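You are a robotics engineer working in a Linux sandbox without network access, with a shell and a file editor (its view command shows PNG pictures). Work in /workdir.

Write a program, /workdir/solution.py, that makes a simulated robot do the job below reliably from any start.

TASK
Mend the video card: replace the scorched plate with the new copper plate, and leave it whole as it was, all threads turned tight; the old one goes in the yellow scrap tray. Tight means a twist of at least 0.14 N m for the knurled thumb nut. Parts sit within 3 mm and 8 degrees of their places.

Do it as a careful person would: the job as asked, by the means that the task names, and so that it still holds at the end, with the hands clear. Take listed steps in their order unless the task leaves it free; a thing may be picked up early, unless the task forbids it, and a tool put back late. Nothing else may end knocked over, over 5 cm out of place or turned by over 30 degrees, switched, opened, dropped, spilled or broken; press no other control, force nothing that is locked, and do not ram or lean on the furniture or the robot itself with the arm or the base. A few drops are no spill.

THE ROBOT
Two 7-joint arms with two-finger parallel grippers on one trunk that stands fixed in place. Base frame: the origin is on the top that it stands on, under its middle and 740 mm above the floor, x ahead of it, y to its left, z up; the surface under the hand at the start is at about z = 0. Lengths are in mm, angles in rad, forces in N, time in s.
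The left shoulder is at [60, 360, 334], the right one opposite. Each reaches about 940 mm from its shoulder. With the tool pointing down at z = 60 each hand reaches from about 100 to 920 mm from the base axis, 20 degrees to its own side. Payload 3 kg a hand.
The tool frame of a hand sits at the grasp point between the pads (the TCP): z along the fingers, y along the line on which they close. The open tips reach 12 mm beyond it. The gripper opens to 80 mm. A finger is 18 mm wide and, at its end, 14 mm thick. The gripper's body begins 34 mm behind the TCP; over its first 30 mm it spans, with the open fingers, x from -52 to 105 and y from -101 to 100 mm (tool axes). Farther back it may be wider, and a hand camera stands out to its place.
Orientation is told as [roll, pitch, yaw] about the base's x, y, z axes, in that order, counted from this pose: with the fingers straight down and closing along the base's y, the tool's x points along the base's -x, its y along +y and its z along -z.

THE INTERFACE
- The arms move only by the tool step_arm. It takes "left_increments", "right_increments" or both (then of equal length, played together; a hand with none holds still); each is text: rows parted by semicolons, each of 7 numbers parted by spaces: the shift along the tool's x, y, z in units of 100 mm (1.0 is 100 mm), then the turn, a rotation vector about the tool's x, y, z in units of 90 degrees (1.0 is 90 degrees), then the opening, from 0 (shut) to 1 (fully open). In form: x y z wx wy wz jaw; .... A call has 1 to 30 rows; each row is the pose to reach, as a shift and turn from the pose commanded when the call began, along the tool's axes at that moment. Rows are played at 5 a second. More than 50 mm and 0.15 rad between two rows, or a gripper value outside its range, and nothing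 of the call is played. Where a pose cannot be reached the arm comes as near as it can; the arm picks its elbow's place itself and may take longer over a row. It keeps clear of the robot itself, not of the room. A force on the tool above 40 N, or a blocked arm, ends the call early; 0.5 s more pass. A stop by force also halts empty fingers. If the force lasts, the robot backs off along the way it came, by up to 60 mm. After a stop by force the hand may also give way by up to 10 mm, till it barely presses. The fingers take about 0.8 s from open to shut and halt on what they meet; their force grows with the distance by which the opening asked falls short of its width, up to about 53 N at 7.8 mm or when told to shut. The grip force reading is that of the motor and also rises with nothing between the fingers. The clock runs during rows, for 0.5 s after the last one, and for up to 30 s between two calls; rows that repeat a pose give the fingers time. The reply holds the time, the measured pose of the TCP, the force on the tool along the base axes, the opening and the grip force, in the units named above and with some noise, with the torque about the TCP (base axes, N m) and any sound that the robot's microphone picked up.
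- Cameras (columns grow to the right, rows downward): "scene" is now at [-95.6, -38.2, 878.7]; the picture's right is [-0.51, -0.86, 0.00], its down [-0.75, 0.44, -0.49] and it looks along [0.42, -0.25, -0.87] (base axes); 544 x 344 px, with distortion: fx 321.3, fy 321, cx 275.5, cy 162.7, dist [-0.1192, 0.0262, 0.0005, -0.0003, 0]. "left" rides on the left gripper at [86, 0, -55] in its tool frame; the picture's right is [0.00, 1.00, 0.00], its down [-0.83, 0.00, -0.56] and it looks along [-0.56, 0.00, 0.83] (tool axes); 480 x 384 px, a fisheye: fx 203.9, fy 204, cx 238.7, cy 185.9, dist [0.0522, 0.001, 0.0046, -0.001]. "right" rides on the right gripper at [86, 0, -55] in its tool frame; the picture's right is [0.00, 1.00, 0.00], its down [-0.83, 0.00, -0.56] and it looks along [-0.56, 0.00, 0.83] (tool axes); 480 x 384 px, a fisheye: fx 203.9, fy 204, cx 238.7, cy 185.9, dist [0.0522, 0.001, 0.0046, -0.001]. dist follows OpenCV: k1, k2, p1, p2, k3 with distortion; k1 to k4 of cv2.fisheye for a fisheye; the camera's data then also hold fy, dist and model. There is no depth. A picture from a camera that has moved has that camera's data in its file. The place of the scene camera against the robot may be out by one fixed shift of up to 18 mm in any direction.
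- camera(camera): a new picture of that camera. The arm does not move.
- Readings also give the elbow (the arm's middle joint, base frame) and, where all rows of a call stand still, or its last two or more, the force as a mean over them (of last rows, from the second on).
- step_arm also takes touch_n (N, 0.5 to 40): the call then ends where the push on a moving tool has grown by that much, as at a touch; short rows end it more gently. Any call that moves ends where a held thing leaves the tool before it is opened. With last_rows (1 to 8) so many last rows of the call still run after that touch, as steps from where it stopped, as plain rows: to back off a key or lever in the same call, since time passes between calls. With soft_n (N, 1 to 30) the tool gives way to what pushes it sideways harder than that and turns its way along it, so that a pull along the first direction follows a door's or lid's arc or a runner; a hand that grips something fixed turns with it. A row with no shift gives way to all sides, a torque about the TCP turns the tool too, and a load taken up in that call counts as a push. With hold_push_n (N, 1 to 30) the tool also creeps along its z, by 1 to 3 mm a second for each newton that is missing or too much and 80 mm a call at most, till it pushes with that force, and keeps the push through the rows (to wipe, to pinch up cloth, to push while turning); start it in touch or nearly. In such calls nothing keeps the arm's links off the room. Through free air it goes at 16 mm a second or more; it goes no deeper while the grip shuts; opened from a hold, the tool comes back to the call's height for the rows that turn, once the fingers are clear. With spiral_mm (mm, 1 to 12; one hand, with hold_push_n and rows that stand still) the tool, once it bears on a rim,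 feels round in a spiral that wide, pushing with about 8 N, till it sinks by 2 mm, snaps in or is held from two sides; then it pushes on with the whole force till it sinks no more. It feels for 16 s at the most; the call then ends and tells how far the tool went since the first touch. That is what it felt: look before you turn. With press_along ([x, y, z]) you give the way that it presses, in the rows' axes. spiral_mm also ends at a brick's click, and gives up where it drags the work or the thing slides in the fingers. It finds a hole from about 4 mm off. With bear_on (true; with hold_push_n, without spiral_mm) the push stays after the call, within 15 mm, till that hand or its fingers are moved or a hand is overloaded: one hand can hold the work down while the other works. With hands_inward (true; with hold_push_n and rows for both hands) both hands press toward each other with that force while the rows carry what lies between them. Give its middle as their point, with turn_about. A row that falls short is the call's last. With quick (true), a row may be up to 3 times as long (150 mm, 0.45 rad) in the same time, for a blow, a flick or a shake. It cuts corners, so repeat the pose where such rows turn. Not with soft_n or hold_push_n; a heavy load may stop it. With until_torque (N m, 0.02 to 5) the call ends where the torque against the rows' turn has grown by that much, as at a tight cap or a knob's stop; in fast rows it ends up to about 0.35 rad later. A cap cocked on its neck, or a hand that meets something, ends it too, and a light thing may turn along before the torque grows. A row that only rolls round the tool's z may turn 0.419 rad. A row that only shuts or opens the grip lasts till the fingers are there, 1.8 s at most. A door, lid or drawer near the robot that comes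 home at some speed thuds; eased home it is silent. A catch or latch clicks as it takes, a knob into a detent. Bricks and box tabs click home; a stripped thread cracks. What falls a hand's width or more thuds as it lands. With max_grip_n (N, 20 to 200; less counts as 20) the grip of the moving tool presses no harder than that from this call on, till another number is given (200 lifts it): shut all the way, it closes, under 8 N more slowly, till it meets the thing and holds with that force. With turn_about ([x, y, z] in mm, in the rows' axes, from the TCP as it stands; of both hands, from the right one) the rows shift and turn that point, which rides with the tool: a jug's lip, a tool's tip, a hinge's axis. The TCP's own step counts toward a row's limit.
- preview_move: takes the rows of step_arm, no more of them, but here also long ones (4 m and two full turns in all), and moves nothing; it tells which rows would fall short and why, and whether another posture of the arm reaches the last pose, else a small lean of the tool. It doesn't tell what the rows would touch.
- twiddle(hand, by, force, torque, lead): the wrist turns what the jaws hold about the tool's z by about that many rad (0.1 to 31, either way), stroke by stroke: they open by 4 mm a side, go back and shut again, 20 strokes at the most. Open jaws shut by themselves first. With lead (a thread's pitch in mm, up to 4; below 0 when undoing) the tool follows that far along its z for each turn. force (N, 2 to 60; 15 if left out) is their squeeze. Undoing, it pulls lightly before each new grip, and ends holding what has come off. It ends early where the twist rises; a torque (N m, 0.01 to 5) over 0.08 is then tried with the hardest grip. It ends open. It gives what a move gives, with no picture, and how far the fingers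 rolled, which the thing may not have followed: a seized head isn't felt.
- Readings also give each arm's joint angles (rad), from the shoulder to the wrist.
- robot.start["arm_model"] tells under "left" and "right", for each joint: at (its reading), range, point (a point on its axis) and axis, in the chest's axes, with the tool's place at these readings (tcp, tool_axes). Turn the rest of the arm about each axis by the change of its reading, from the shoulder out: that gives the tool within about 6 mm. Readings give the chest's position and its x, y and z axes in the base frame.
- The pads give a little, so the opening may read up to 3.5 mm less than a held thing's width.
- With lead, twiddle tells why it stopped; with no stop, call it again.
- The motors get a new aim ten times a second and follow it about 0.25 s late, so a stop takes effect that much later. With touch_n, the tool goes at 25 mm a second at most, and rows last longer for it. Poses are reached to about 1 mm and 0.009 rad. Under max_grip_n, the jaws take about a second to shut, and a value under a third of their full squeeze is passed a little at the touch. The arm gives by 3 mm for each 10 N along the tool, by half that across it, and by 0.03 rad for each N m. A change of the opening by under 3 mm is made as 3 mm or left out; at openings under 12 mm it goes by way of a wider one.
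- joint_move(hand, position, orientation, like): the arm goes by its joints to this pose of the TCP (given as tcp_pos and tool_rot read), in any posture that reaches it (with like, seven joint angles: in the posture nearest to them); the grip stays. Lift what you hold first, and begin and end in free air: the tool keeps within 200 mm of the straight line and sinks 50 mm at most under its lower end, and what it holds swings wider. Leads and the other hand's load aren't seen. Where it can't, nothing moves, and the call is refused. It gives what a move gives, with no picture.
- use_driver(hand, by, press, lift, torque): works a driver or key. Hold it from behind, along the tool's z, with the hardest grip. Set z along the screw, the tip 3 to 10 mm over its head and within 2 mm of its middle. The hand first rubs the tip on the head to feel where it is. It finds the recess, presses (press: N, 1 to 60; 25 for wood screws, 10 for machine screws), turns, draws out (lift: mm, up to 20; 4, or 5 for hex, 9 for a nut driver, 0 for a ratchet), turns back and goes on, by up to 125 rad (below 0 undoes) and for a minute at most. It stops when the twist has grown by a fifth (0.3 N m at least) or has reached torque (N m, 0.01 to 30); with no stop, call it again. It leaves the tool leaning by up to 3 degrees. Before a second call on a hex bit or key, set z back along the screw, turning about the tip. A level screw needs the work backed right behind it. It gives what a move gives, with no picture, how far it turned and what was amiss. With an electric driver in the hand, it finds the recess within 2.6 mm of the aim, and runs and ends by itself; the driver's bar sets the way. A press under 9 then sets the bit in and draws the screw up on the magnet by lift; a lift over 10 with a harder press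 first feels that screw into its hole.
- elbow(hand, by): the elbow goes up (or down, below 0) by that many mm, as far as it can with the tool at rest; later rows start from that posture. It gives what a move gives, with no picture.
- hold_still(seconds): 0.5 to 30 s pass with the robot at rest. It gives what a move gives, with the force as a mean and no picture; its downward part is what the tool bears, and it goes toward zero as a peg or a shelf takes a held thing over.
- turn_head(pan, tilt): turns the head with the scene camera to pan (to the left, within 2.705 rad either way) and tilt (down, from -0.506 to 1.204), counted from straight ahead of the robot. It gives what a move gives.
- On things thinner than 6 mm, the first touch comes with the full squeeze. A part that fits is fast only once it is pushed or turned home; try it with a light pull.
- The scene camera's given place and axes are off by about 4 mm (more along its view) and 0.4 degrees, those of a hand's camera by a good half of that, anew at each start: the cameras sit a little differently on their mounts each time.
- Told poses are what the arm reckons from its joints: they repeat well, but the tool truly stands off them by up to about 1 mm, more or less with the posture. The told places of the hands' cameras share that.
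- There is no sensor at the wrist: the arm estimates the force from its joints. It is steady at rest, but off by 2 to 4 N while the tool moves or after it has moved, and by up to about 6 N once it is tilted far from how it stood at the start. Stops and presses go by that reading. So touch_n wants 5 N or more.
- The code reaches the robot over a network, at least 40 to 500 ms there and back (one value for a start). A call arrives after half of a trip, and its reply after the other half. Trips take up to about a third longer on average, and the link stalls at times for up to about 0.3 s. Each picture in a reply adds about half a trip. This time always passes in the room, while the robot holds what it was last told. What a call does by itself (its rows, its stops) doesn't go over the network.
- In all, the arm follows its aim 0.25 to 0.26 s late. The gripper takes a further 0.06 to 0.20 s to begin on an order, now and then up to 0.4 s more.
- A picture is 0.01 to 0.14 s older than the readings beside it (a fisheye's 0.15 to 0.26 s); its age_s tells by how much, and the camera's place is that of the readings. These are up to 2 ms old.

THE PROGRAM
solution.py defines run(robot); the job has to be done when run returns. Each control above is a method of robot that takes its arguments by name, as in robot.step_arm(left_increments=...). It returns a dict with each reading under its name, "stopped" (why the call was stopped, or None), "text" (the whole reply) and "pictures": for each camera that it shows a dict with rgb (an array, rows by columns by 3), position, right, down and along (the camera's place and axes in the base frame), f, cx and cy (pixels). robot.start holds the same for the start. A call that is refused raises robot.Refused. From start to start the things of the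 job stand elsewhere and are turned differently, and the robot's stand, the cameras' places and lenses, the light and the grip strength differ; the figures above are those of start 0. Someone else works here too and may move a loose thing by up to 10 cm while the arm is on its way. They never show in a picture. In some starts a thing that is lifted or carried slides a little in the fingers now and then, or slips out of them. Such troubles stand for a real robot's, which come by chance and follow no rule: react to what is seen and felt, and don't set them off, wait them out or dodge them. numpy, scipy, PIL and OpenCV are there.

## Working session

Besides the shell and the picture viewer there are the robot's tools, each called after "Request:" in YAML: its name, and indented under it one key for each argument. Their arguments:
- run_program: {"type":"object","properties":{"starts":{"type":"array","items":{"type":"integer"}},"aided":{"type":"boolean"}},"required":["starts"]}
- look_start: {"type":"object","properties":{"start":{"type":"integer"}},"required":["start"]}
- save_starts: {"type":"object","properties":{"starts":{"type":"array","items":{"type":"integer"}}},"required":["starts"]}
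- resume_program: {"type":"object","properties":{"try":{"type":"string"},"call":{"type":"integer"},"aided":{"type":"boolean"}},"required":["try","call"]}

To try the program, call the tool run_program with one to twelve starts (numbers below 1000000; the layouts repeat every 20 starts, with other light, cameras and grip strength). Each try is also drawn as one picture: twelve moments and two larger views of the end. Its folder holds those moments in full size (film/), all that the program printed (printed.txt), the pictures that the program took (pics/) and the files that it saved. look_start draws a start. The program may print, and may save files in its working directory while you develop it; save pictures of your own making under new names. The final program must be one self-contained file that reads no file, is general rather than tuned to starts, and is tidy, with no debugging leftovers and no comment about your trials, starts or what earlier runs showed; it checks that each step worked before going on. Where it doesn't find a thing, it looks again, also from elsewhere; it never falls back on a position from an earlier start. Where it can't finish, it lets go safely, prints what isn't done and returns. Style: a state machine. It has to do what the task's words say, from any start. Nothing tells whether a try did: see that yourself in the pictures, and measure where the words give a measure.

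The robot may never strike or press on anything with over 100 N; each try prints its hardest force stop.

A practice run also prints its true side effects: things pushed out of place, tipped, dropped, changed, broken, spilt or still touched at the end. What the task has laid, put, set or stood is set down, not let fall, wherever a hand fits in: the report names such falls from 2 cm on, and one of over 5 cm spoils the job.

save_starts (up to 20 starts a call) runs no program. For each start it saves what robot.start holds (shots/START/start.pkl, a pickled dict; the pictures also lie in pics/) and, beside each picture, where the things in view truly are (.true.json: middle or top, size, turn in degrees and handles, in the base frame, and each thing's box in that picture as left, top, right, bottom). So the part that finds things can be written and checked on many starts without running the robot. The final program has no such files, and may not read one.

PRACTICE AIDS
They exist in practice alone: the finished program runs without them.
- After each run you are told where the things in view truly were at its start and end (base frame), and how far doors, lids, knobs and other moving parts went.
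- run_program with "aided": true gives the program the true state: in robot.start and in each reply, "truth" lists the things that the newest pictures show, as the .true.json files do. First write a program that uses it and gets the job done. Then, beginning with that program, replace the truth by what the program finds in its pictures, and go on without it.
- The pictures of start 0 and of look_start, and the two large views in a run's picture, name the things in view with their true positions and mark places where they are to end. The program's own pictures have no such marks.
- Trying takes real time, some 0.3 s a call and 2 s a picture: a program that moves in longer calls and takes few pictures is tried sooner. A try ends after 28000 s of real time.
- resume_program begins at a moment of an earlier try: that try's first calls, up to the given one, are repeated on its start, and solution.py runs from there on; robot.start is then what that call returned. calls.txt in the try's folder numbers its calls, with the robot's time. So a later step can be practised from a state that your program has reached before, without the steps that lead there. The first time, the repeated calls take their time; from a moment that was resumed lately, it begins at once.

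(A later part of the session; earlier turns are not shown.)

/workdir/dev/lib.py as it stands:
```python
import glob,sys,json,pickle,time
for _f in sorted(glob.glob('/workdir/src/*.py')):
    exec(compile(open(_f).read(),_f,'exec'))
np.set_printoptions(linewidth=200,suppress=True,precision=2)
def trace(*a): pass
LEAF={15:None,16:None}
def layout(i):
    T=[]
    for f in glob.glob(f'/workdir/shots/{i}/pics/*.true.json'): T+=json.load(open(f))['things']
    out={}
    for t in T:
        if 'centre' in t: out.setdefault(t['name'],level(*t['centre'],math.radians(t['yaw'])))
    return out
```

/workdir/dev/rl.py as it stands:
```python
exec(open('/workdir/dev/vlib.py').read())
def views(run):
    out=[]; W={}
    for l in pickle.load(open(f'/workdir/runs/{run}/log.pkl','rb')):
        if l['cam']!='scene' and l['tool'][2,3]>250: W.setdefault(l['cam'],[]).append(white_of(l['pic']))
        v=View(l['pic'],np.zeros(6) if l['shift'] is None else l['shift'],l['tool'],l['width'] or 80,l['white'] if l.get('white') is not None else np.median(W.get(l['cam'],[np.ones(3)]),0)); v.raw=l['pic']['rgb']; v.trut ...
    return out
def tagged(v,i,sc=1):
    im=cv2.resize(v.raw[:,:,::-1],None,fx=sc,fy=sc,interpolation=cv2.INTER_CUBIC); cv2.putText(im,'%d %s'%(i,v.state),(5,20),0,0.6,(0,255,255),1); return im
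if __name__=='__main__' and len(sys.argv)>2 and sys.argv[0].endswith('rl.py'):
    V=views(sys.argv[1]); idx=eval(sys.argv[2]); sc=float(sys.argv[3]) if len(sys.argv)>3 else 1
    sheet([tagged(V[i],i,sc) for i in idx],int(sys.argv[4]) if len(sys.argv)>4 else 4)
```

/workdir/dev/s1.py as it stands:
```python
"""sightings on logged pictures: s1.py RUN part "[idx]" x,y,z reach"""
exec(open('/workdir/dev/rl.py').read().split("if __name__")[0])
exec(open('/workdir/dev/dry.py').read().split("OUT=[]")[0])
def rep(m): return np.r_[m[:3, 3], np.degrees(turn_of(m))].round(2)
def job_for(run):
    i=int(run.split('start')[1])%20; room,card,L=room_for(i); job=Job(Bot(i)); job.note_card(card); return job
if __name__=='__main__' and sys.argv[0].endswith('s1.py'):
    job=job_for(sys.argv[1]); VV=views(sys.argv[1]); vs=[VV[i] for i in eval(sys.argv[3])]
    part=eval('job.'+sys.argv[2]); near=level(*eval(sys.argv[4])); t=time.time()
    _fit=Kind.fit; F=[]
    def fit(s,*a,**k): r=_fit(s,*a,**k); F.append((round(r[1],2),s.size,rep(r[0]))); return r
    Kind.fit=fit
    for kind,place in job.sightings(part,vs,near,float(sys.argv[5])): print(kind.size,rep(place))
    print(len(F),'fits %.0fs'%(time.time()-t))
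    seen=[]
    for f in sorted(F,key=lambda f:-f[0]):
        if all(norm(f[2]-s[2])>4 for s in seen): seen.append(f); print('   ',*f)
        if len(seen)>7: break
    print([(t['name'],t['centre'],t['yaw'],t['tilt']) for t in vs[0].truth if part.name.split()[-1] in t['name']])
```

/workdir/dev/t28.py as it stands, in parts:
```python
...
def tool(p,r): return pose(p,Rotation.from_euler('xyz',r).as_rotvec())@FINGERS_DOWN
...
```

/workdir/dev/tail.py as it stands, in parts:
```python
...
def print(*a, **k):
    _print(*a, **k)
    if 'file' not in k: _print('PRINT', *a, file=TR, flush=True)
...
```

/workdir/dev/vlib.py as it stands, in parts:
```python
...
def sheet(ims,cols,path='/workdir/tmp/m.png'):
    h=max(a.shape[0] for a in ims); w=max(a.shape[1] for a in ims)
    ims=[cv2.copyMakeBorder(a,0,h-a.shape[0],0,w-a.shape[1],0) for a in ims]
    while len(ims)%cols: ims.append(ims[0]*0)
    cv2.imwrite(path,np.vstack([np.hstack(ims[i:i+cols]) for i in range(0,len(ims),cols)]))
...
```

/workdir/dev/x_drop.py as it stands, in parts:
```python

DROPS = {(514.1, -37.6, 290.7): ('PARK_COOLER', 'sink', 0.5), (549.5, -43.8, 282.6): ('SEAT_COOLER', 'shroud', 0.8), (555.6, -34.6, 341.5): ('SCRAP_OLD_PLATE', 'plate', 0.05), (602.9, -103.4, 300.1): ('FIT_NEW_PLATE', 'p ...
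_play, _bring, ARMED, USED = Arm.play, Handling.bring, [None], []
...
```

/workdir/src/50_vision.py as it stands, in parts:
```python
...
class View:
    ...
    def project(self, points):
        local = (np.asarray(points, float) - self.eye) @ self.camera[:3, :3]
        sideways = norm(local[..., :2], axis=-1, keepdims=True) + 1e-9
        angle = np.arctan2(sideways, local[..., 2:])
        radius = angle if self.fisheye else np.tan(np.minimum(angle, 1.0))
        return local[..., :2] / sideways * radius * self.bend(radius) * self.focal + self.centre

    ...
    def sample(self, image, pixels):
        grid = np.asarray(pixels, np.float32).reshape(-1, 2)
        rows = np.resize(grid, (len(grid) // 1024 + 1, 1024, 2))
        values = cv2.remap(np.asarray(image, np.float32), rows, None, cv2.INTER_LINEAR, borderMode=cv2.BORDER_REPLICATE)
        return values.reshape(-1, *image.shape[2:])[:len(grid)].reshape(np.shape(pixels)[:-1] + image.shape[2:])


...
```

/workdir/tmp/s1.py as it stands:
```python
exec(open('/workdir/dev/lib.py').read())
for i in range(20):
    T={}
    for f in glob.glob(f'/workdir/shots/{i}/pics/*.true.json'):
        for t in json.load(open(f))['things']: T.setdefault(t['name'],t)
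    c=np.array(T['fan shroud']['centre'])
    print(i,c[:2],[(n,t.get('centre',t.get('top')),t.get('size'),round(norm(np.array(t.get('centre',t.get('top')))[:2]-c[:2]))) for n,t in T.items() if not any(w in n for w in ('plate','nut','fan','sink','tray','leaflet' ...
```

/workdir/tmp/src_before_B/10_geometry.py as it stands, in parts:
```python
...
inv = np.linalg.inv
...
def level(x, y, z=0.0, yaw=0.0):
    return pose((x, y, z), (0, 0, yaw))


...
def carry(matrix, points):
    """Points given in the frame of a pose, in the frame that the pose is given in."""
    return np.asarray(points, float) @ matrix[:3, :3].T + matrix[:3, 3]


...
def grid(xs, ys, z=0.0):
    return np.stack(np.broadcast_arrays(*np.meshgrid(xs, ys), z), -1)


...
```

```bash
cd /workdir; grep -n "picture" runs/031_start3/trace.txt | cut -c1-170 | sed -n 15,70p
```

```text
205:   #179 picture 14 sink [246.0, -280.0, 30.0] y-90.0 t0; fan [245.0, -247.0, 42.0] y-90.0 t0; fan [246.0, -313.0, 42.0] y-90.0 t0; shroud [246.0, -280.0, 38.0] y-90.0
211:   #185 picture 15 sink [246.0, -280.0, 30.0] y-90.0 t0; fan [245.0, -247.0, 42.0] y-90.0 t0; fan [246.0, -313.0, 42.0] y-90.0 t0; shroud [246.0, -280.0, 38.0] y-90.0
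215:   #189 picture 16 sink [246.0, -280.0, 30.0] y-90.0 t0; fan [245.0, -247.0, 42.0] y-90.0 t0; fan [246.0, -313.0, 42.0] y-90.0 t0; shroud [246.0, -280.0, 38.0] y-90.0
240:   #195 picture 17 sink [246.0, -280.0, 30.0] y-90.0 t0; fan [245.0, -247.0, 42.0] y-90.0 t0; fan [246.0, -313.0, 42.0] y-90.0 t0; shroud [246.0, -280.0, 38.0] y-90.0
246:   #200 picture 18 sink [246.0, -280.0, 30.0] y-90.0 t0; fan [245.0, -247.0, 42.0] y-90.0 t0; fan [246.0, -313.0, 42.0] y-90.0 t0; shroud [246.0, -279.0, 92.0] y-90.0
255:   #207 picture 19 sink [246.0, -280.0, 30.0] y-90.0 t0; fan [245.0, -247.0, 42.0] y-90.0 t0; fan [246.0, -313.0, 42.0] y-90.0 t0; shroud [188.0, -41.0, 15.0] y-150.0
271:   #221 picture 20 sink [246.0, -280.0, 30.0] y-90.0 t0; fan [245.0, -247.0, 42.0] y-90.0 t0; fan [246.0, -313.0, 42.0] y-90.0 t0; shroud [188.0, -41.0, 15.0] y-150.0
277:   #226 picture 21 sink [245.0, -280.0, 87.0] y-90.0 t0; fan [245.0, -247.0, 99.0] y-90.0 t0; fan [245.0, -313.0, 99.0] y-90.0 t0; shroud [188.0, -41.0, 15.0] y-150.0
286:   #233 picture 22 sink [365.0, -297.0, 10.0] y-90.0 t0; fan [366.0, -264.0, 22.0] y-90.0 t0; fan [365.0, -330.0, 22.0] y-90.0 t0; shroud [188.0, -41.0, 15.0] y-150.0
293:   #238 picture 23 scorched [245.0, -280.0, 17.0] y-90.0 t0; tray [366.0, -568.0, 12.0] y-90.0 t0
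308:   #250 picture 24 scorched [245.0, -280.0, 17.0] y-90.0 t0; tray [366.0, -568.0, 12.0] y-90.0 t0
366:   #260 picture 25 scorched [245.0, -280.0, 17.0] y-90.0 t0; tray [366.0, -568.0, 12.0] y-90.0 t0
369:   #263 picture 26 tray [366.0, -568.0, 12.0] y-90.0 t0
372:   #266 picture 27 scorched [245.0, -280.0, 17.0] y-90.0 t0; tray [366.0, -568.0, 12.0] y-90.0 t0
375:   #269 picture 28 tray [366.0, -568.0, 12.0] y-90.0 t0
397:   #278 picture 29 scorched [245.0, -280.0, 17.0] y-90.0 t0; tray [366.0, -568.0, 12.0] y-90.0 t0
403:   #283 picture 30 scorched [245.0, -280.0, 41.0] y-90.0 t0; tray [366.0, -568.0, 12.0] y-90.0 t0
408:   #286 picture 31 scorched [365.0, -567.0, 41.0] y-45.0 t0; tray [366.0, -568.0, 12.0] y-90.0 t0
414:   #291 picture 32 scorched [365.0, -567.0, 7.0] y-45.0 t0; tray [366.0, -568.0, 12.0] y-90.0 t0
424:   #299 picture 33 copper [219.0, -485.0, 16.0] y-101.0 t0
430:   #304 picture 34 copper [218.0, -485.0, 41.0] y-102.0 t0
448:   #317 picture 35 copper [267.0, -348.0, 32.0] y-92.0 t90
462:   #331 picture 36 copper [267.0, -348.0, 32.0] y-92.0 t90
516:   #341 picture 37 copper [267.0, -348.0, 32.0] y-92.0 t90
520:   #345 picture 38 copper [267.0, -348.0, 32.0] y-92.0 t90
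531:   #356 picture 39 copper [267.0, -348.0, 32.0] y-92.0 t90
590:   #367 picture 40 copper [267.0, -348.0, 32.0] y-92.0 t90
593:   #370 picture 41 copper [267.0, -348.0, 32.0] y-92.0 t90
597:   #374 picture 42 copper [267.0, -348.0, 32.0] y-92.0 t90
600:   #377 picture 43 copper [267.0, -348.0, 32.0] y-92.0 t90
661:   #384 picture 44 copper [267.0, -348.0, 32.0] y-92.0 t90
665:   #388 picture 45 
669:   #392 picture 46 
673:   #396 picture 47 copper [267.0, -348.0, 32.0] y-92.0 t90
683:   #400 picture 48 copper [267.0, -348.0, 32.0] y-92.0 t90
686:   #403 picture 49 
690:   #407 picture 50 
693:   #410 picture 51 copper [267.0, -348.0, 32.0] y-92.0 t90
717:   #416 picture 52 copper [267.0, -348.0, 32.0] y-92.0 t90
721:   #420 picture 53 copper [267.0, -348.0, 32.0] y-92.0 t90
726:   #425 picture 54 copper [267.0, -348.0, 32.0] y-92.0 t90
729:   #428 picture 55 copper [267.0, -348.0, 32.0] y-92.0 t90
780:   #434 picture 56 copper [267.0, -348.0, 32.0] y-92.0 t90
787:   #441 picture 57 
791:   #445 picture 58 
795:   #449 picture 59 copper [267.0, -348.0, 32.0] y-92.0 t90
852:   #486 picture 60 copper [267.0, -348.0, 32.0] y-92.0 t90
856:   #490 picture 61 copper [267.0, -348.0, 32.0] y-92.0 t90
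860:   #494 picture 62 copper [267.0, -348.0, 32.0] y-92.0 t90
864:   #498 picture 63 copper [267.0, -348.0, 32.0] y-92.0 t90
908:   #509 picture 64 copper [267.0, -348.0, 32.0] y-92.0 t90
911:   #512 picture 65 copper [267.0, -348.0, 32.0] y-92.0 t90
914:   #515 picture 66 copper [267.0, -348.0, 32.0] y-92.0 t90
917:   #518 picture 67 copper [267.0, -348.0, 32.0] y-92.0 t90
978:   #525 picture 68 
981:   #528 picture 69 
```

```bash
cd /workdir; cat > dev/ortho.py <<'E'
"""ortho.py RUN "[idx]" x,y,yaw z "u0,u1,v0,v1" scale cols: pictures laid on a level plane, in a frame."""
exec(open('/workdir/dev/rl.py').read().split("if __name__")[0])
V=views(sys.argv[1]); x,y,yaw=eval(sys.argv[3]); F=level(x,y,0,math.radians(yaw)); z=float(sys.argv[4]); u0,u1,v0,v1=eval(sys.argv[5]); sc=float(sys.argv[6]); ims=[]
for i in eval(sys.argv[2]):
    v=V[i]; G=carry(F,grid(np.arange(u0,u1,1/sc),np.arange(v1,v0,-1/sc),z))
    im=cv2.remap(v.raw[:,:,::-1],v.project(G).astype(np.float32),None,cv2.INTER_CUBIC); im=(255*(im/255.)**0.7).astype(np.uint8)
    for u in range(int(math.ceil(u0/20))*20,u1,20): cv2.line(im,(int((u-u0)*sc),0),(int((u-u0)*sc),8),(0,255,255)); cv2.putText(im,str(u),(int((u-u0)*sc)-12,22),0,0.4,(0,255,255))
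    for w in range(int(math.ceil(v0/20))*20,v1,20): cv2.line(im,(0,int((v1-w)*sc)),(8,int((v1-w)*sc)),(0,255,255)); cv2.putText(im,str(w),(10,int((v1-w)*sc)+4),0,0.4,(0,255,255))
    cv2.putText(im,'%d eye %s'%(i,carry(inv(F),v.eye).round()),(60,im.shape[0]-8),0,0.5,(255,255,255)); ims.append(im)
sheet(ims,int(sys.argv[7]))
E
python3 dev/ortho.py 031_start3 "[24,25,26,27,28,23]" 245,-280,-90 12 "-160,160,-70,70" 3 2
```

```text
(no output)
```

View /workdir/tmp/m.png

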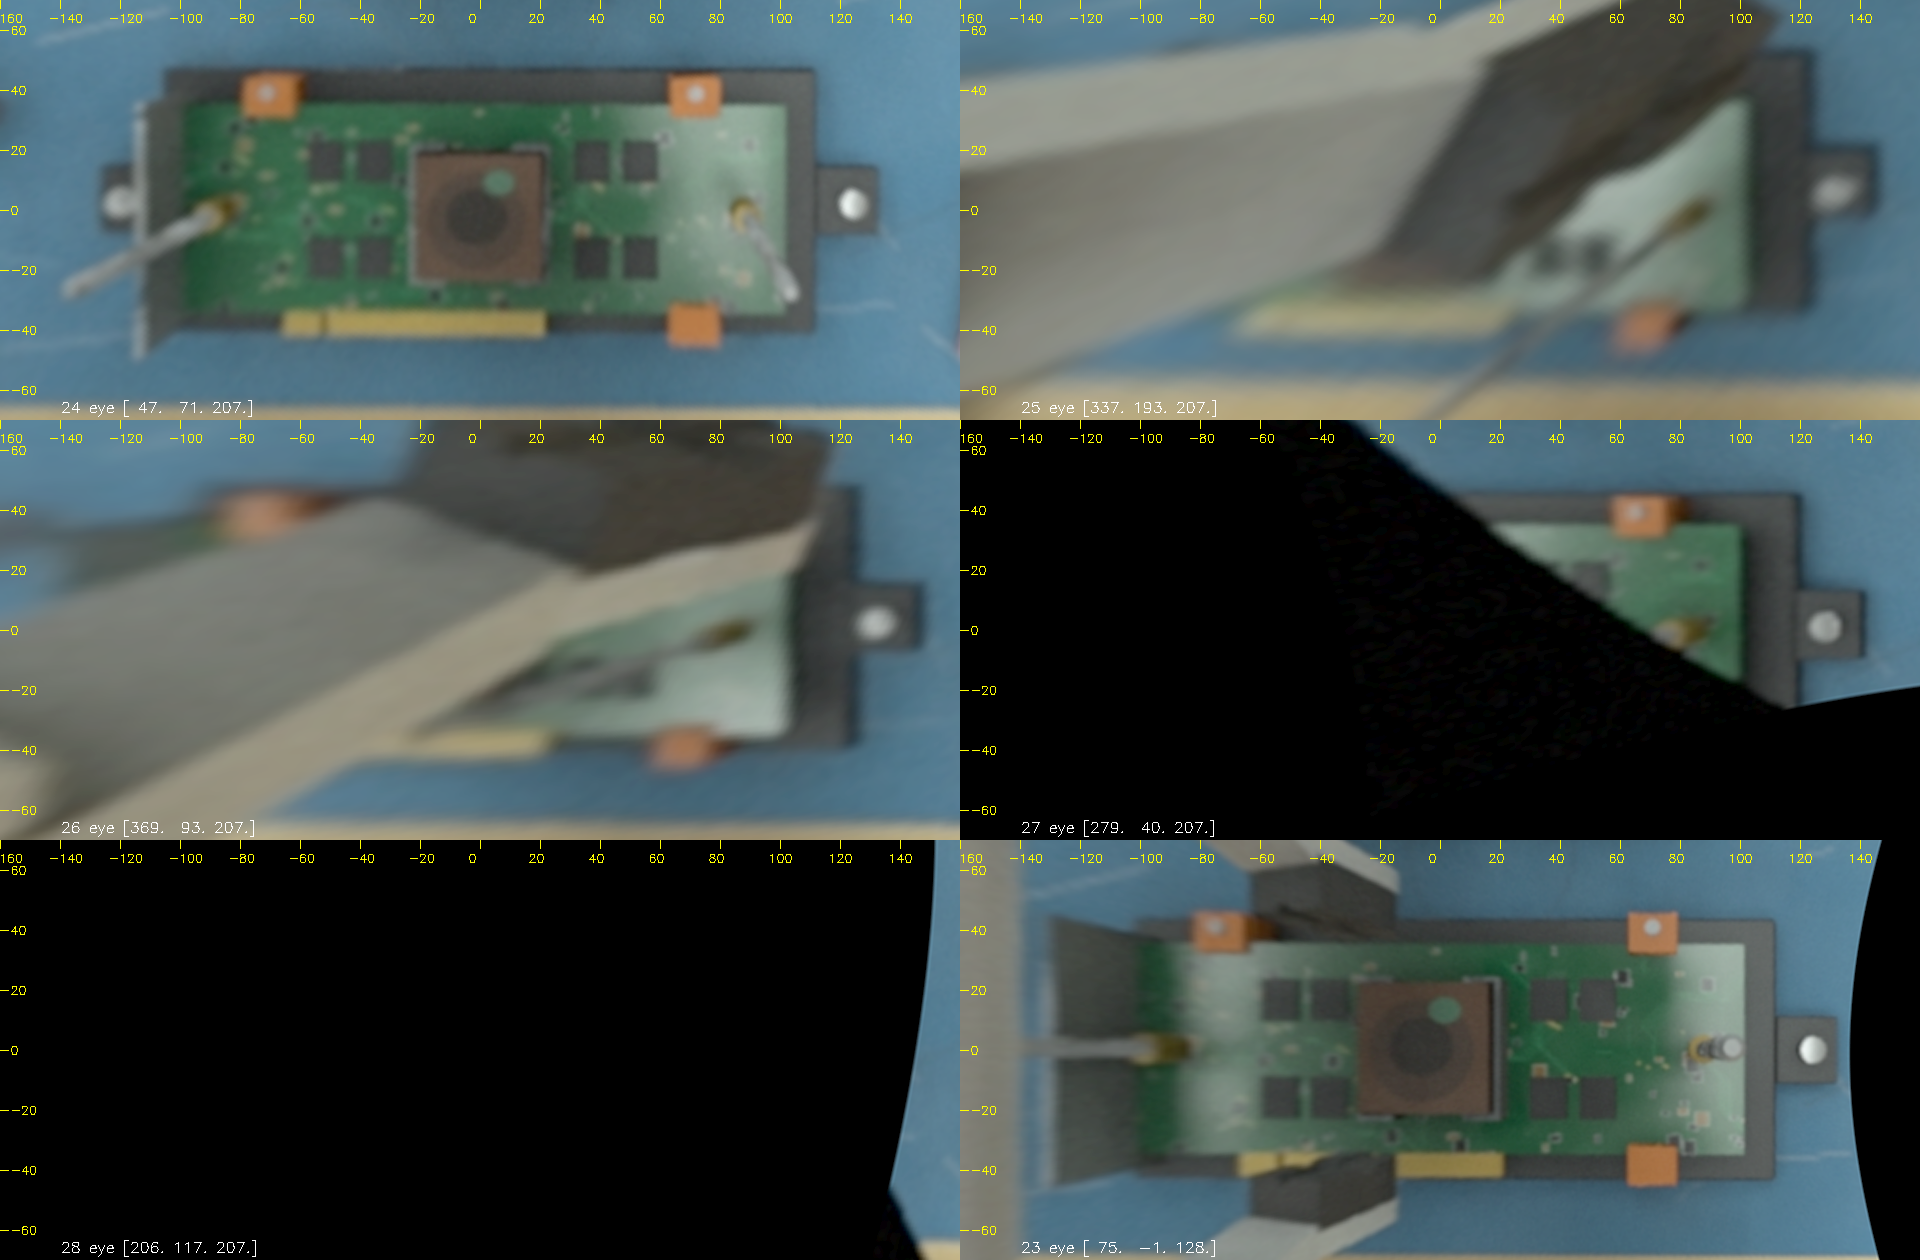

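```bash
cd /workdir; for s in 029_start40 029_start53 029_start56 029_start57 026_start28 026_start39 026_start23 031_start78 031_start19 031_start2; do echo "$s: $(grep Trouble runs/$s/printed.txt | cut -c12- | tr '\n' '|')"; done; for s in 029_start59 031_start5 031_start7 031_start8 031_start19; do echo == $s; grep -n -B3 -A14 "nut slipped" runs/$s/trace.txt | grep "picture\|PRINT\|rows" | cut -c1-210; done
```

```text
029_start40: "fit the copper plate": the copper plate slid in the fingers.|
029_start53: "turn the thumb nuts tight": the second nut is not where it was.|
029_start56: "undo the thumb nuts": the arm found no way.|
029_start57: "put the heat sink and the shroud back": the shroud does not go into its place.|
026_start28: "turn the thumb nuts tight": the fingers could not turn the first nut.|
026_start39: "undo the thumb nuts": the fingers could not turn the second nut.|
026_start23: "put the scorched plate in the tray": the scorched plate was held up on its way.|"put the scorched plate in the tray": the scorched plate slipped out of the fingers.|"turn the thumb nuts tight": the fingers could not turn the first nut.|
031_start78: "put the heat sink and the shroud back": the shroud does not go into its place.|"put the thumb nuts back": the first nut is not where it was.|"put the thumb nuts back": the first nut slid in the fingers.|
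031_start19: "take the thumb nuts off": the first nut slipped out of the fingers.|"put the heat sink and the shroud back": the heat sink slipped out of the fingers.|
031_start2: "put the scorched plate in the tray": the scorched plate slipped out of the fingers.|"put the thumb nuts back": the fingers met something at the second nut.|"put the thumb nuts back": the fingers met something at the second nut.|
== 029_start59
88-   #72 t174 r rows13  [270.6, -167.1, 68.5] [0.004, -0.003, 1.344] F [-0.3, 0.5, 0.2] Mz 0.17 w 0.0 [-0.1   0.45  1.05  2.65  2.12 -0.46 -2.61]  stopped in row 8 (right hand): the held thing left the tool; t
89:PRINT Trouble at "take the thumb nuts off": the first nut slipped out of the fingers.
91-   #73 t175 r rows3  [270.5, -166.8, 68.8] [0.0, -0.002, 1.344] F [-0.2, 0.7, 0.7] Mz 0.21 w 38.0 [-0.09  0.45  1.05  2.65  2.12 -0.46 -2.6 ]  
92-   #74 t177 r rows3  [270.9, -167.4, 114.6] [0.004, -0.002, 1.345] F [0.3, 1.1, -1.8] Mz 0.01 w 38.0 [-0.38  0.43  1.33  2.62  2.31 -0.57 -2.81]  
99-   #81 t188 r rows3  [271.2, -166.9, 149.9] [-0.001, -0.002, 1.346] F [0.5, 0.1, -2.2] Mz 0.15 w 80.0 [-0.33 -1.36  1.43  2.95  1.4   1.39 -1.48]  
100-   #82 picture 11 nut [195.0, 56.0, 64.0] y-90.0 t0; nut [257.0, -163.0, 9.0] y70.0 t90
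103-   #85 t195 r rows3  [270.6, -166.2, 149.7] [-0.002, 0.002, 2.696] F [0.1, 0.4, -1.1] Mz 0.09 w 80.0 [-0.31 -1.27  1.41  2.96  1.36  1.3  -2.81]  
== 031_start5
84-PRINT practice drop at row 7 of 13
85-   #68 t159 l rows10  [303.4, -86.9, 53.8] [0.005, 0.002, 0.37] F [-0.6, -2.6, -0.7] Mz -0.02 w 35.6 [ 0.99  0.42  0.07  2.34 -0.08  0.38  1.5 ]  
86:PRINT Trouble at "take the thumb nuts off": the first nut slipped out of the fingers.
88-   #69 t161 l rows3  [303.2, -86.8, 53.8] [0.003, 0.002, 0.368] F [-0.5, -2.4, -0.8] Mz -0.04 w 46.6 [ 0.99  0.42  0.07  2.35 -0.08  0.38  1.5 ]  
89-   #70 t162 l rows3  [302.6, -87.0, 114.4] [0.003, 0.002, 0.368] F [-0.1, -3.5, -1.8] Mz -0.02 w 46.6 [ 0.98  0.27  0.09  2.37 -0.05  0.51  1.48]  
92-   #73 t167 l rows3  [303.0, -87.1, 149.9] [-0.002, 0.0, -0.633] F [-0.2, -1.4, 0.3] Mz -0.08 w 79.6 [ 0.87  0.19  0.2   2.37 -0.06  0.59  0.48]  
93-   #74 picture 11 nut [195.0, 156.0, 64.0] y-90.0 t0; nut [256.0, -40.0, 9.0] y29.0 t90
95-   #76 t172 l rows3  [303.0, -87.2, 149.6] [0.004, 0.004, 0.719] F [-0.6, -2.7, -0.9] Mz -0.07 w 79.6 [ 0.93  0.19  0.14  2.37 -0.04  0.59  1.82]  
96-   #77 picture 12 nut [195.0, 156.0, 64.0] y-90.0 t0; nut [256.0, -40.0, 9.0] y29.0 t90
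99-   #80 t180 l rows3  [303.2, -87.3, 149.5] [0.0, -0.003, -1.983] F [-0.3, -3.0, -1.6] Mz 0.09 w 79.6 [ 0.83  0.19  0.23  2.37 -0.07  0.59 -0.86]  
100-   #81 picture 13 nut [195.0, 156.0, 64.0] y-90.0 t0; nut [256.0, -40.0, 9.0] y29.0 t90
== 031_start7
85-   #69 t142 l rows13  [271.7, -66.8, 68.7] [0.004, 0.0, 0.487] F [0.3, 0.9, -0.9] Mz -0.02 w 0.0 [ 1.    0.33  0.1   2.46 -0.09  0.36  1.66]  stopped in row 8 (left hand): the held thing left the tool; the c
86:PRINT Trouble at "take the thumb nuts off": the first nut slipped out of the fingers.
88-   #70 t144 l rows3  [271.4, -66.4, 68.6] [0.002, 0.0, 0.489] F [0.4, 0.8, -1.2] Mz -0.05 w 38.0 [ 1.    0.32  0.09  2.47 -0.09  0.36  1.66]  
89-   #71 t145 l rows3  [271.4, -66.6, 115.0] [0.002, 0.0, 0.489] F [0.3, 1.3, -0.1] Mz -0.16 w 38.0 [ 0.98  0.2   0.12  2.48 -0.05  0.47  1.64]  
92-   #74 t148 l rows3  [271.3, -66.7, 149.9] [0.002, -0.002, 0.489] F [0.2, 0.6, 0.7] Mz -0.23 w 80.0 [ 0.98  0.11  0.13  2.48 -0.03  0.56  1.62]  
93-   #75 picture 11 nut [195.0, 156.0, 64.0] y-90.0 t0; nut [252.0, -53.0, 12.0] y8.0 t0
95-   #77 t153 l rows3  [271.6, -66.7, 150.5] [0.0, 0.002, -0.862] F [-0.7, 1.7, 0.6] Mz -0.24 w 80.0 [ 0.86  0.11  0.24  2.48 -0.05  0.56  0.28]  
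96-   #78 picture 12 nut [195.0, 156.0, 64.0] y-90.0 t0; nut [252.0, -53.0, 12.0] y8.0 t0
98-   #80 t157 l rows3  [271.6, -67.0, 150.7] [-0.004, 0.004, -2.208] F [-0.6, 0.6, 0.2] Mz -0.11 w 80.0 [ 0.85  0.11  0.26  2.48 -0.05  0.56 -1.06]  
99-   #81 picture 13 nut [195.0, 156.0, 64.0] y-90.0 t0; nut [252.0, -53.0, 12.0] y8.0 t0
1043-PRINT practice drop at row 6 of 11
1044-   #440 t804 l rows9  [195.3, 155.9, 93.5] [0.001, -0.119, 0.52] F [-0.2, 1.9, -0.5] Mz -0.01 w 35.9 [-0.94 -0.34  1.86  2.71 -2.55 -0.38 -2.24]  stops so far: 1, the hardest at 42 N
1045:PRINT Trouble at "put the thumb nuts back": the second nut slipped out of the fingers.
1047-   #441 t806 l rows3  [195.1, 155.8, 93.4] [0.0, -0.119, 0.52] F [0.0, 2.0, -0.3] Mz -0.01 w 46.9 [-0.94 -0.34  1.86  2.71 -2.55 -0.38 -2.24]  stops so far: 1, the hardest at 42 N
1048-   #442 t807 l rows1  [194.5, 156.1, 115.0] [0.0, -0.119, 0.52] F [0.1, 2.1, -1.5] Mz -0.17 w 46.9 [-0.74 -0.34  1.67  2.71 -2.61 -0.44 -2.18]  stops so far: 1, the hardest at 42 N
1052-   #446 t813 l rows3  [195.0, 155.8, 149.7] [-0.002, -0.004, -0.48] F [-1.5, 0.5, 0.3] Mz -0.12 w 79.8 [-0.44 -0.17  1.31  2.68 -2.81 -0.53 -3.04]  stops so far: 1, the hardest at 42 N
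1053-   #447 picture 67 nut [113.0, 38.0, 9.0] y-102.0 t90; nut [252.0, -53.0, 12.0] y8.0 t0
1057-   #451 t820 l rows3  [194.8, 156.3, 149.8] [-0.005, 0.0, 0.871] F [-1.1, 1.6, -0.4] Mz -0.16 w 79.8 [-0.44 -0.19  1.31  2.69 -2.78 -0.53 -1.73]  stops so far: 1, the hardest at 42 N
1058-   #452 picture 68 nut [113.0, 38.0, 9.0] y-102.0 t90; nut [252.0, -53.0, 12.0] y8.0 t0
== 031_start8
132-   #110 t255 l rows11  [75.4, 145.5, 53.6] [-0.005, 0.002, 2.873] F [1.3, 0.6, -0.6] Mz 0.02 w 0.0 [ 1.2   0.23  0.52  2.79  2.49 -0.19  2.08]  stopped in row 10 (left hand): the held thing left the tool; t
133:PRINT Trouble at "take the thumb nuts off": the second nut slipped out of the fingers.
135-   #111 t257 l rows3  [75.4, 145.6, 53.5] [-0.005, 0.002, 2.875] F [1.1, 0.8, 0.0] Mz 0.03 w 38.1 [ 1.2   0.23  0.52  2.79  2.49 -0.19  2.08]  
136-   #112 t259 l rows4  [77.5, 126.0, 115.3] [-0.005, 0.002, 2.875] F [-1.0, 1.3, -2.1] Mz 0.01 w 38.1 [ 0.47  0.11  1.12  2.7   2.88 -0.41  1.56]  
142-   #118 t266 l rows3  [75.3, 145.5, 149.8] [0.004, -0.002, 2.878] F [-0.7, -0.9, -0.4] Mz 0.12 w 79.7 [-0.59  0.2   2.21  2.77  2.81 -0.51  1.66]  
143-   #119 picture 14 nut [99.0, 148.0, 12.0] y-29.0 t0; nut [315.0, -95.0, 12.0] y-12.0 t0
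146-   #122 t272 l rows3  [75.3, 145.0, 150.0] [0.007, 0.002, 1.529] F [0.5, -0.7, 0.3] Mz 0.05 w 79.7 [-0.51  0.23  2.14  2.78  2.76 -0.52  0.37]  
147-   #123 picture 15 nut [99.0, 148.0, 12.0] y-29.0 t0; nut [315.0, -95.0, 12.0] y-12.0 t0
== 031_start19
89-PRINT practice drop at row 0 of 13
90-   #73 t160 r rows3  [204.1, -123.5, 90.8] [0.037, -0.005, 1.231] F [-6.2, 1.9, -0.9] Mz 0.13 w 39.9 [-0.04  0.45  1.25  2.66  2.23 -0.5  -2.35]  stops so far: 1, the hardest at 51 N | stopped in row 3 (righ
91:PRINT Trouble at "take the thumb nuts off": the first nut slipped out of the fingers.
93-   #74 t163 r rows3  [204.0, -123.4, 90.8] [0.037, -0.005, 1.231] F [-2.0, 0.5, -0.3] Mz 0.12 w 50.4 [-0.04  0.45  1.25  2.66  2.23 -0.5  -2.35]  stops so far: 1, the hardest at 51 N
94-   #75 t164 r rows2  [204.2, -124.1, 115.2] [0.026, -0.007, 1.23] F [0.1, -1.7, -1.4] Mz -0.05 w 50.4 [-0.18  0.44  1.4   2.65  2.31 -0.56 -2.43]  stops so far: 1, the hardest at 51 N
100-   #81 t173 r rows3  [204.1, -83.6, 149.7] [0.0, 0.004, 0.23] F [0.6, -0.3, 0.3] Mz 0.14 w 79.4 [ 0.07 -0.76  1.27  2.91  1.07  0.86  0.14]  stops so far: 1, the hardest at 51 N
101-   #82 picture 11 nut [195.0, 56.0, 64.0] y-90.0 t0; nut [195.0, -116.0, 68.0] y0.0 t0
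103-   #84 t177 r rows3  [204.2, -83.5, 149.7] [-0.002, 0.0, -1.119] F [0.0, -0.5, 0.8] Mz 0.03 w 79.4 [ 0.07 -0.78  1.28  2.91  1.08  0.87  1.48]  stops so far: 1, the hardest at 51 N
104-   #85 picture 12 nut [195.0, 56.0, 64.0] y-90.0 t0; nut [195.0, -116.0, 68.0] y0.0 t0
```

```bash
cd /workdir; python3 dev/s1.py 031_start4 sink "[20,21,22,23]" "258,194,100,-2.356" 70; python3 dev/rl.py 031_start4 "[19,20,21,22]" 1 4
```

```text
27 fits 29s
    0.41 (188, 58, 28) [283.22 221.1   37.75   0.    -0.    45.54]
    0.39 (188, 58, 28) [220.91 160.77  33.44   0.19  -6.36  42.92]
    0.36 (188, 58, 28) [227.23 163.62  47.99  -0.     0.    45.18]
    0.34 (188, 58, 28) [227.9  163.24  40.    -0.     0.    43.28]
    0.34 (188, 58, 28) [284.14 220.49  48.    -0.    -0.    45.4 ]
    0.34 (188, 58, 28) [281.95 218.1   44.86  -0.     0.    45.14]
    0.33 (188, 58, 28) [220.43 159.98  48.     0.    -0.    42.28]
    0.33 (188, 58, 28) [217.68 156.65  40.9    5.57  -2.55  38.6 ]
[('wide heat sink', [258.0, 194.0, 30.0], -135.0, 0)]
```

View /workdir/tmp/m.png

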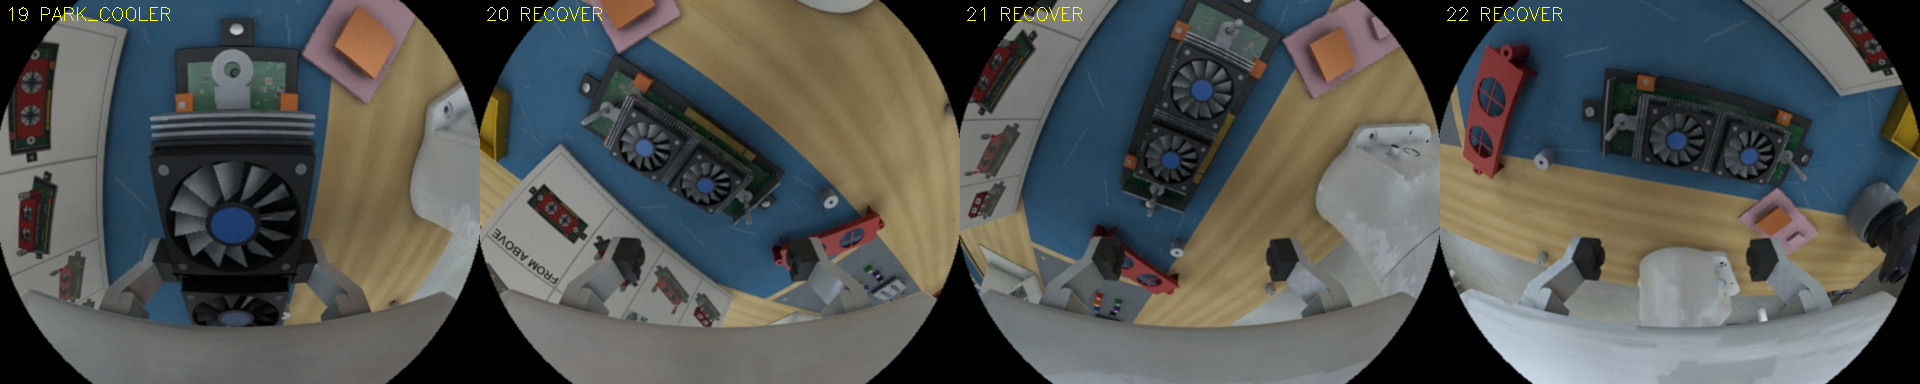

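```bash
cd /workdir; cat > dev/f1.py <<'E'
exec(open('/workdir/dev/rl.py').read().split("if __name__")[0])
V=views('031_start4'); ims=[]; sc=8
for i,x in ((21,9),(20,9),(21,0)):
    v=V[i]; ys,zs=np.arange(25,85,1/sc),np.arange(16,-40,-1/sc); G=grid(ys,zs); P=np.stack([np.full(G.shape[:2],x),G[...,0],G[...,1]],-1)
    im=cv2.remap(v.raw[:,:,::-1],v.project(carry(v.tool,P)).astype(np.float32),None,cv2.INTER_CUBIC); im=(255*(im/255.)**0.6).astype(np.uint8)
    for y in range(30,85,10): cv2.line(im,((y-25)*sc,0),((y-25)*sc,1000),(0,255,255)); cv2.putText(im,str(y),((y-25)*sc,12),0,0.4,(0,0,255))
    for z in range(10,-40,-10): cv2.line(im,(0,(16-z)*sc),(1000,(16-z)*sc),(0,255,255)); cv2.putText(im,str(z),(0,(16-z)*sc),0,0.4,(0,0,255))
    ims.append(im)
import glob
row=[]
for run in sorted(glob.glob('/workdir/runs/029*'))+sorted(glob.glob('/workdir/runs/031*')):
    for v in views(run.split('/')[-1]):
        t=[t for t in v.truth if 'sink' in t['name']]; s=[t for t in v.truth if 'shroud' in t['name']]
        if v.state=='PARK_COOLER' and t and v.tool[2,3]>70 and t[0]['centre'][2]<12:
            F=level(*t[0]['centre'][:2],0,math.radians(t[0]['yaw'])); G=carry(F,grid(np.arange(-70,70,0.8),np.arange(-35,35,0.8),28))
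            im=cv2.remap(v.raw[:,:,::-1],v.project(G).astype(np.float32),None,cv2.INTER_CUBIC); row.append(im)
            hub=carry(F,[(33,0,28),(-33,0,28)]); px=v.project(hub); print(run[-11:],v.sample(v.hue,px).round(),v.sample(v.saturation,px).round(2),v.sample(v.value,px).round(2)); break
sheet(row,3,'/workdir/tmp/m2.png'); ims.append(cv2.imread('/workdir/tmp/m2.png'))
sheet(ims,4)
E
python3 dev/f1.py
```

```text
029_start40 [219. 220.] [0.67 0.56] [1.18 1.  ]
029_start41 [218. 218.] [0.69 0.62] [1.03 0.84]
029_start44 [217. 218.] [0.67 0.64] [0.95 0.92]
029_start45 [218. 218.] [0.62 0.67] [1.08 0.92]
029_start51 [218. 219.] [0.68 0.56] [0.81 1.15]
029_start53 [219. 220.] [0.68 0.54] [1.08 1.2 ]
029_start54 [218. 219.] [0.68 0.52] [0.8 1.1]
029_start56 [218. 219.] [0.66 0.61] [1.02 0.84]
029_start57 [219. 219.] [0.64 0.6 ] [1.01 1.05]
/031_start1 [218. 218.] [0.7  0.66] [1.18 1.18]
031_start19 [218. 220.] [0.68 0.62] [1.17 0.94]
/031_start2 [217. 219.] [0.67 0.6 ] [1.08 0.89]
/031_start3 [218. 218.] [0.68 0.61] [1.08 0.8 ]
031_start66 [218. 218.] [0.69 0.67] [1.11 1.02]
/031_start7 [217. 218.] [0.66 0.69] [1.13 0.82]
031_start78 [219. 218.] [0.52 0.66] [1.14 0.99]
/031_start8 [218. 218.] [0.65 0.68] [1.01 0.87]
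```

View /workdir/tmp/m.png

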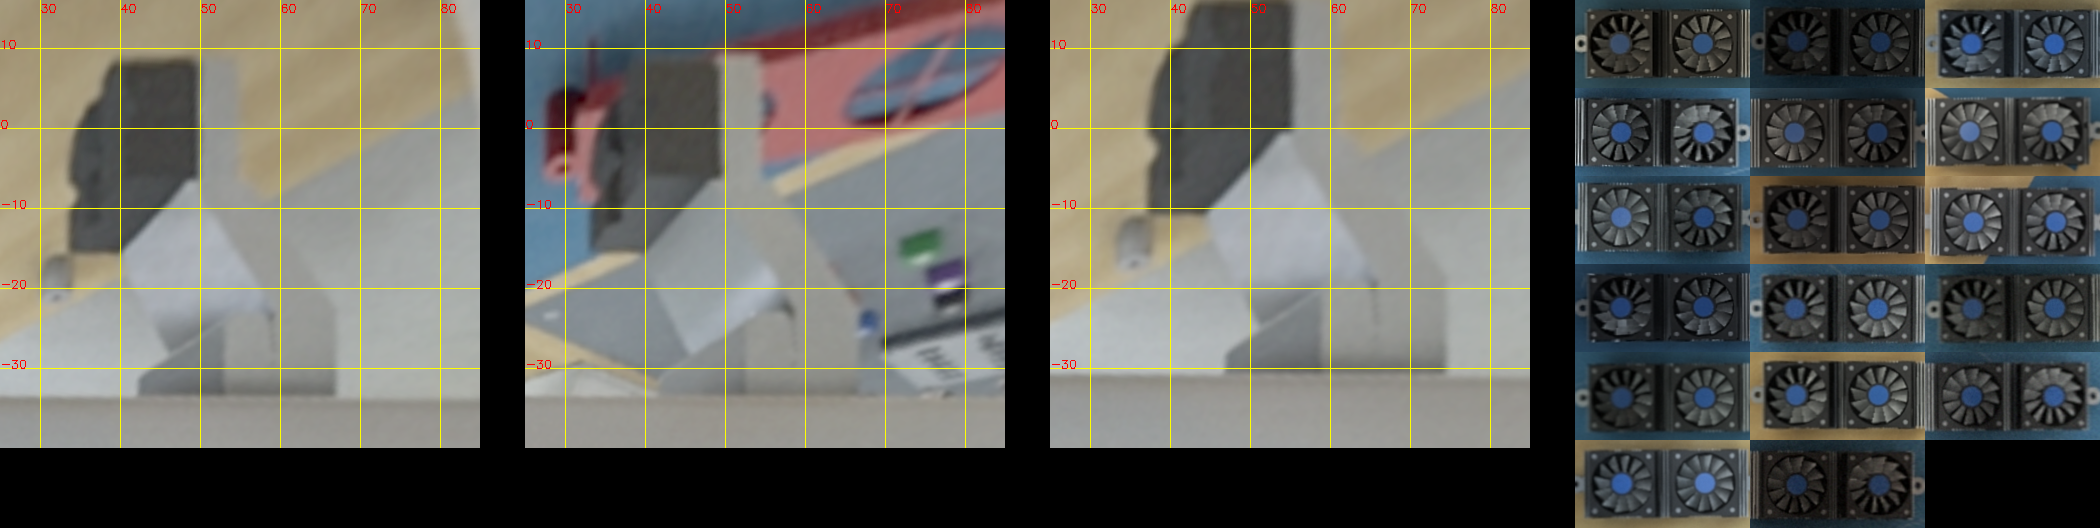

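```bash
cd /workdir; cat > dev/z1.py <<'E'
exec(open('/workdir/dev/rl.py').read().split("if __name__")[0])
ims=[]
for run,i,box in (('031_start12',20,(190,0,400,140)),('031_start12',17,(70,60,210,230)),('031_start4',22,(10,30,110,190)),('031_start12',18,(140,180,310,260))):
    v=views(run)[i]; im=v.raw[box[1]:box[3],box[0]:box[2],::-1]; im=cv2.resize(im,None,fx=4,fy=4,interpolation=cv2.INTER_CUBIC); ims.append((255*(im/255.)**0.7).astype(np.uint8))
sheet(ims,2)
E
python3 dev/z1.py
```

```text
(no output)
```

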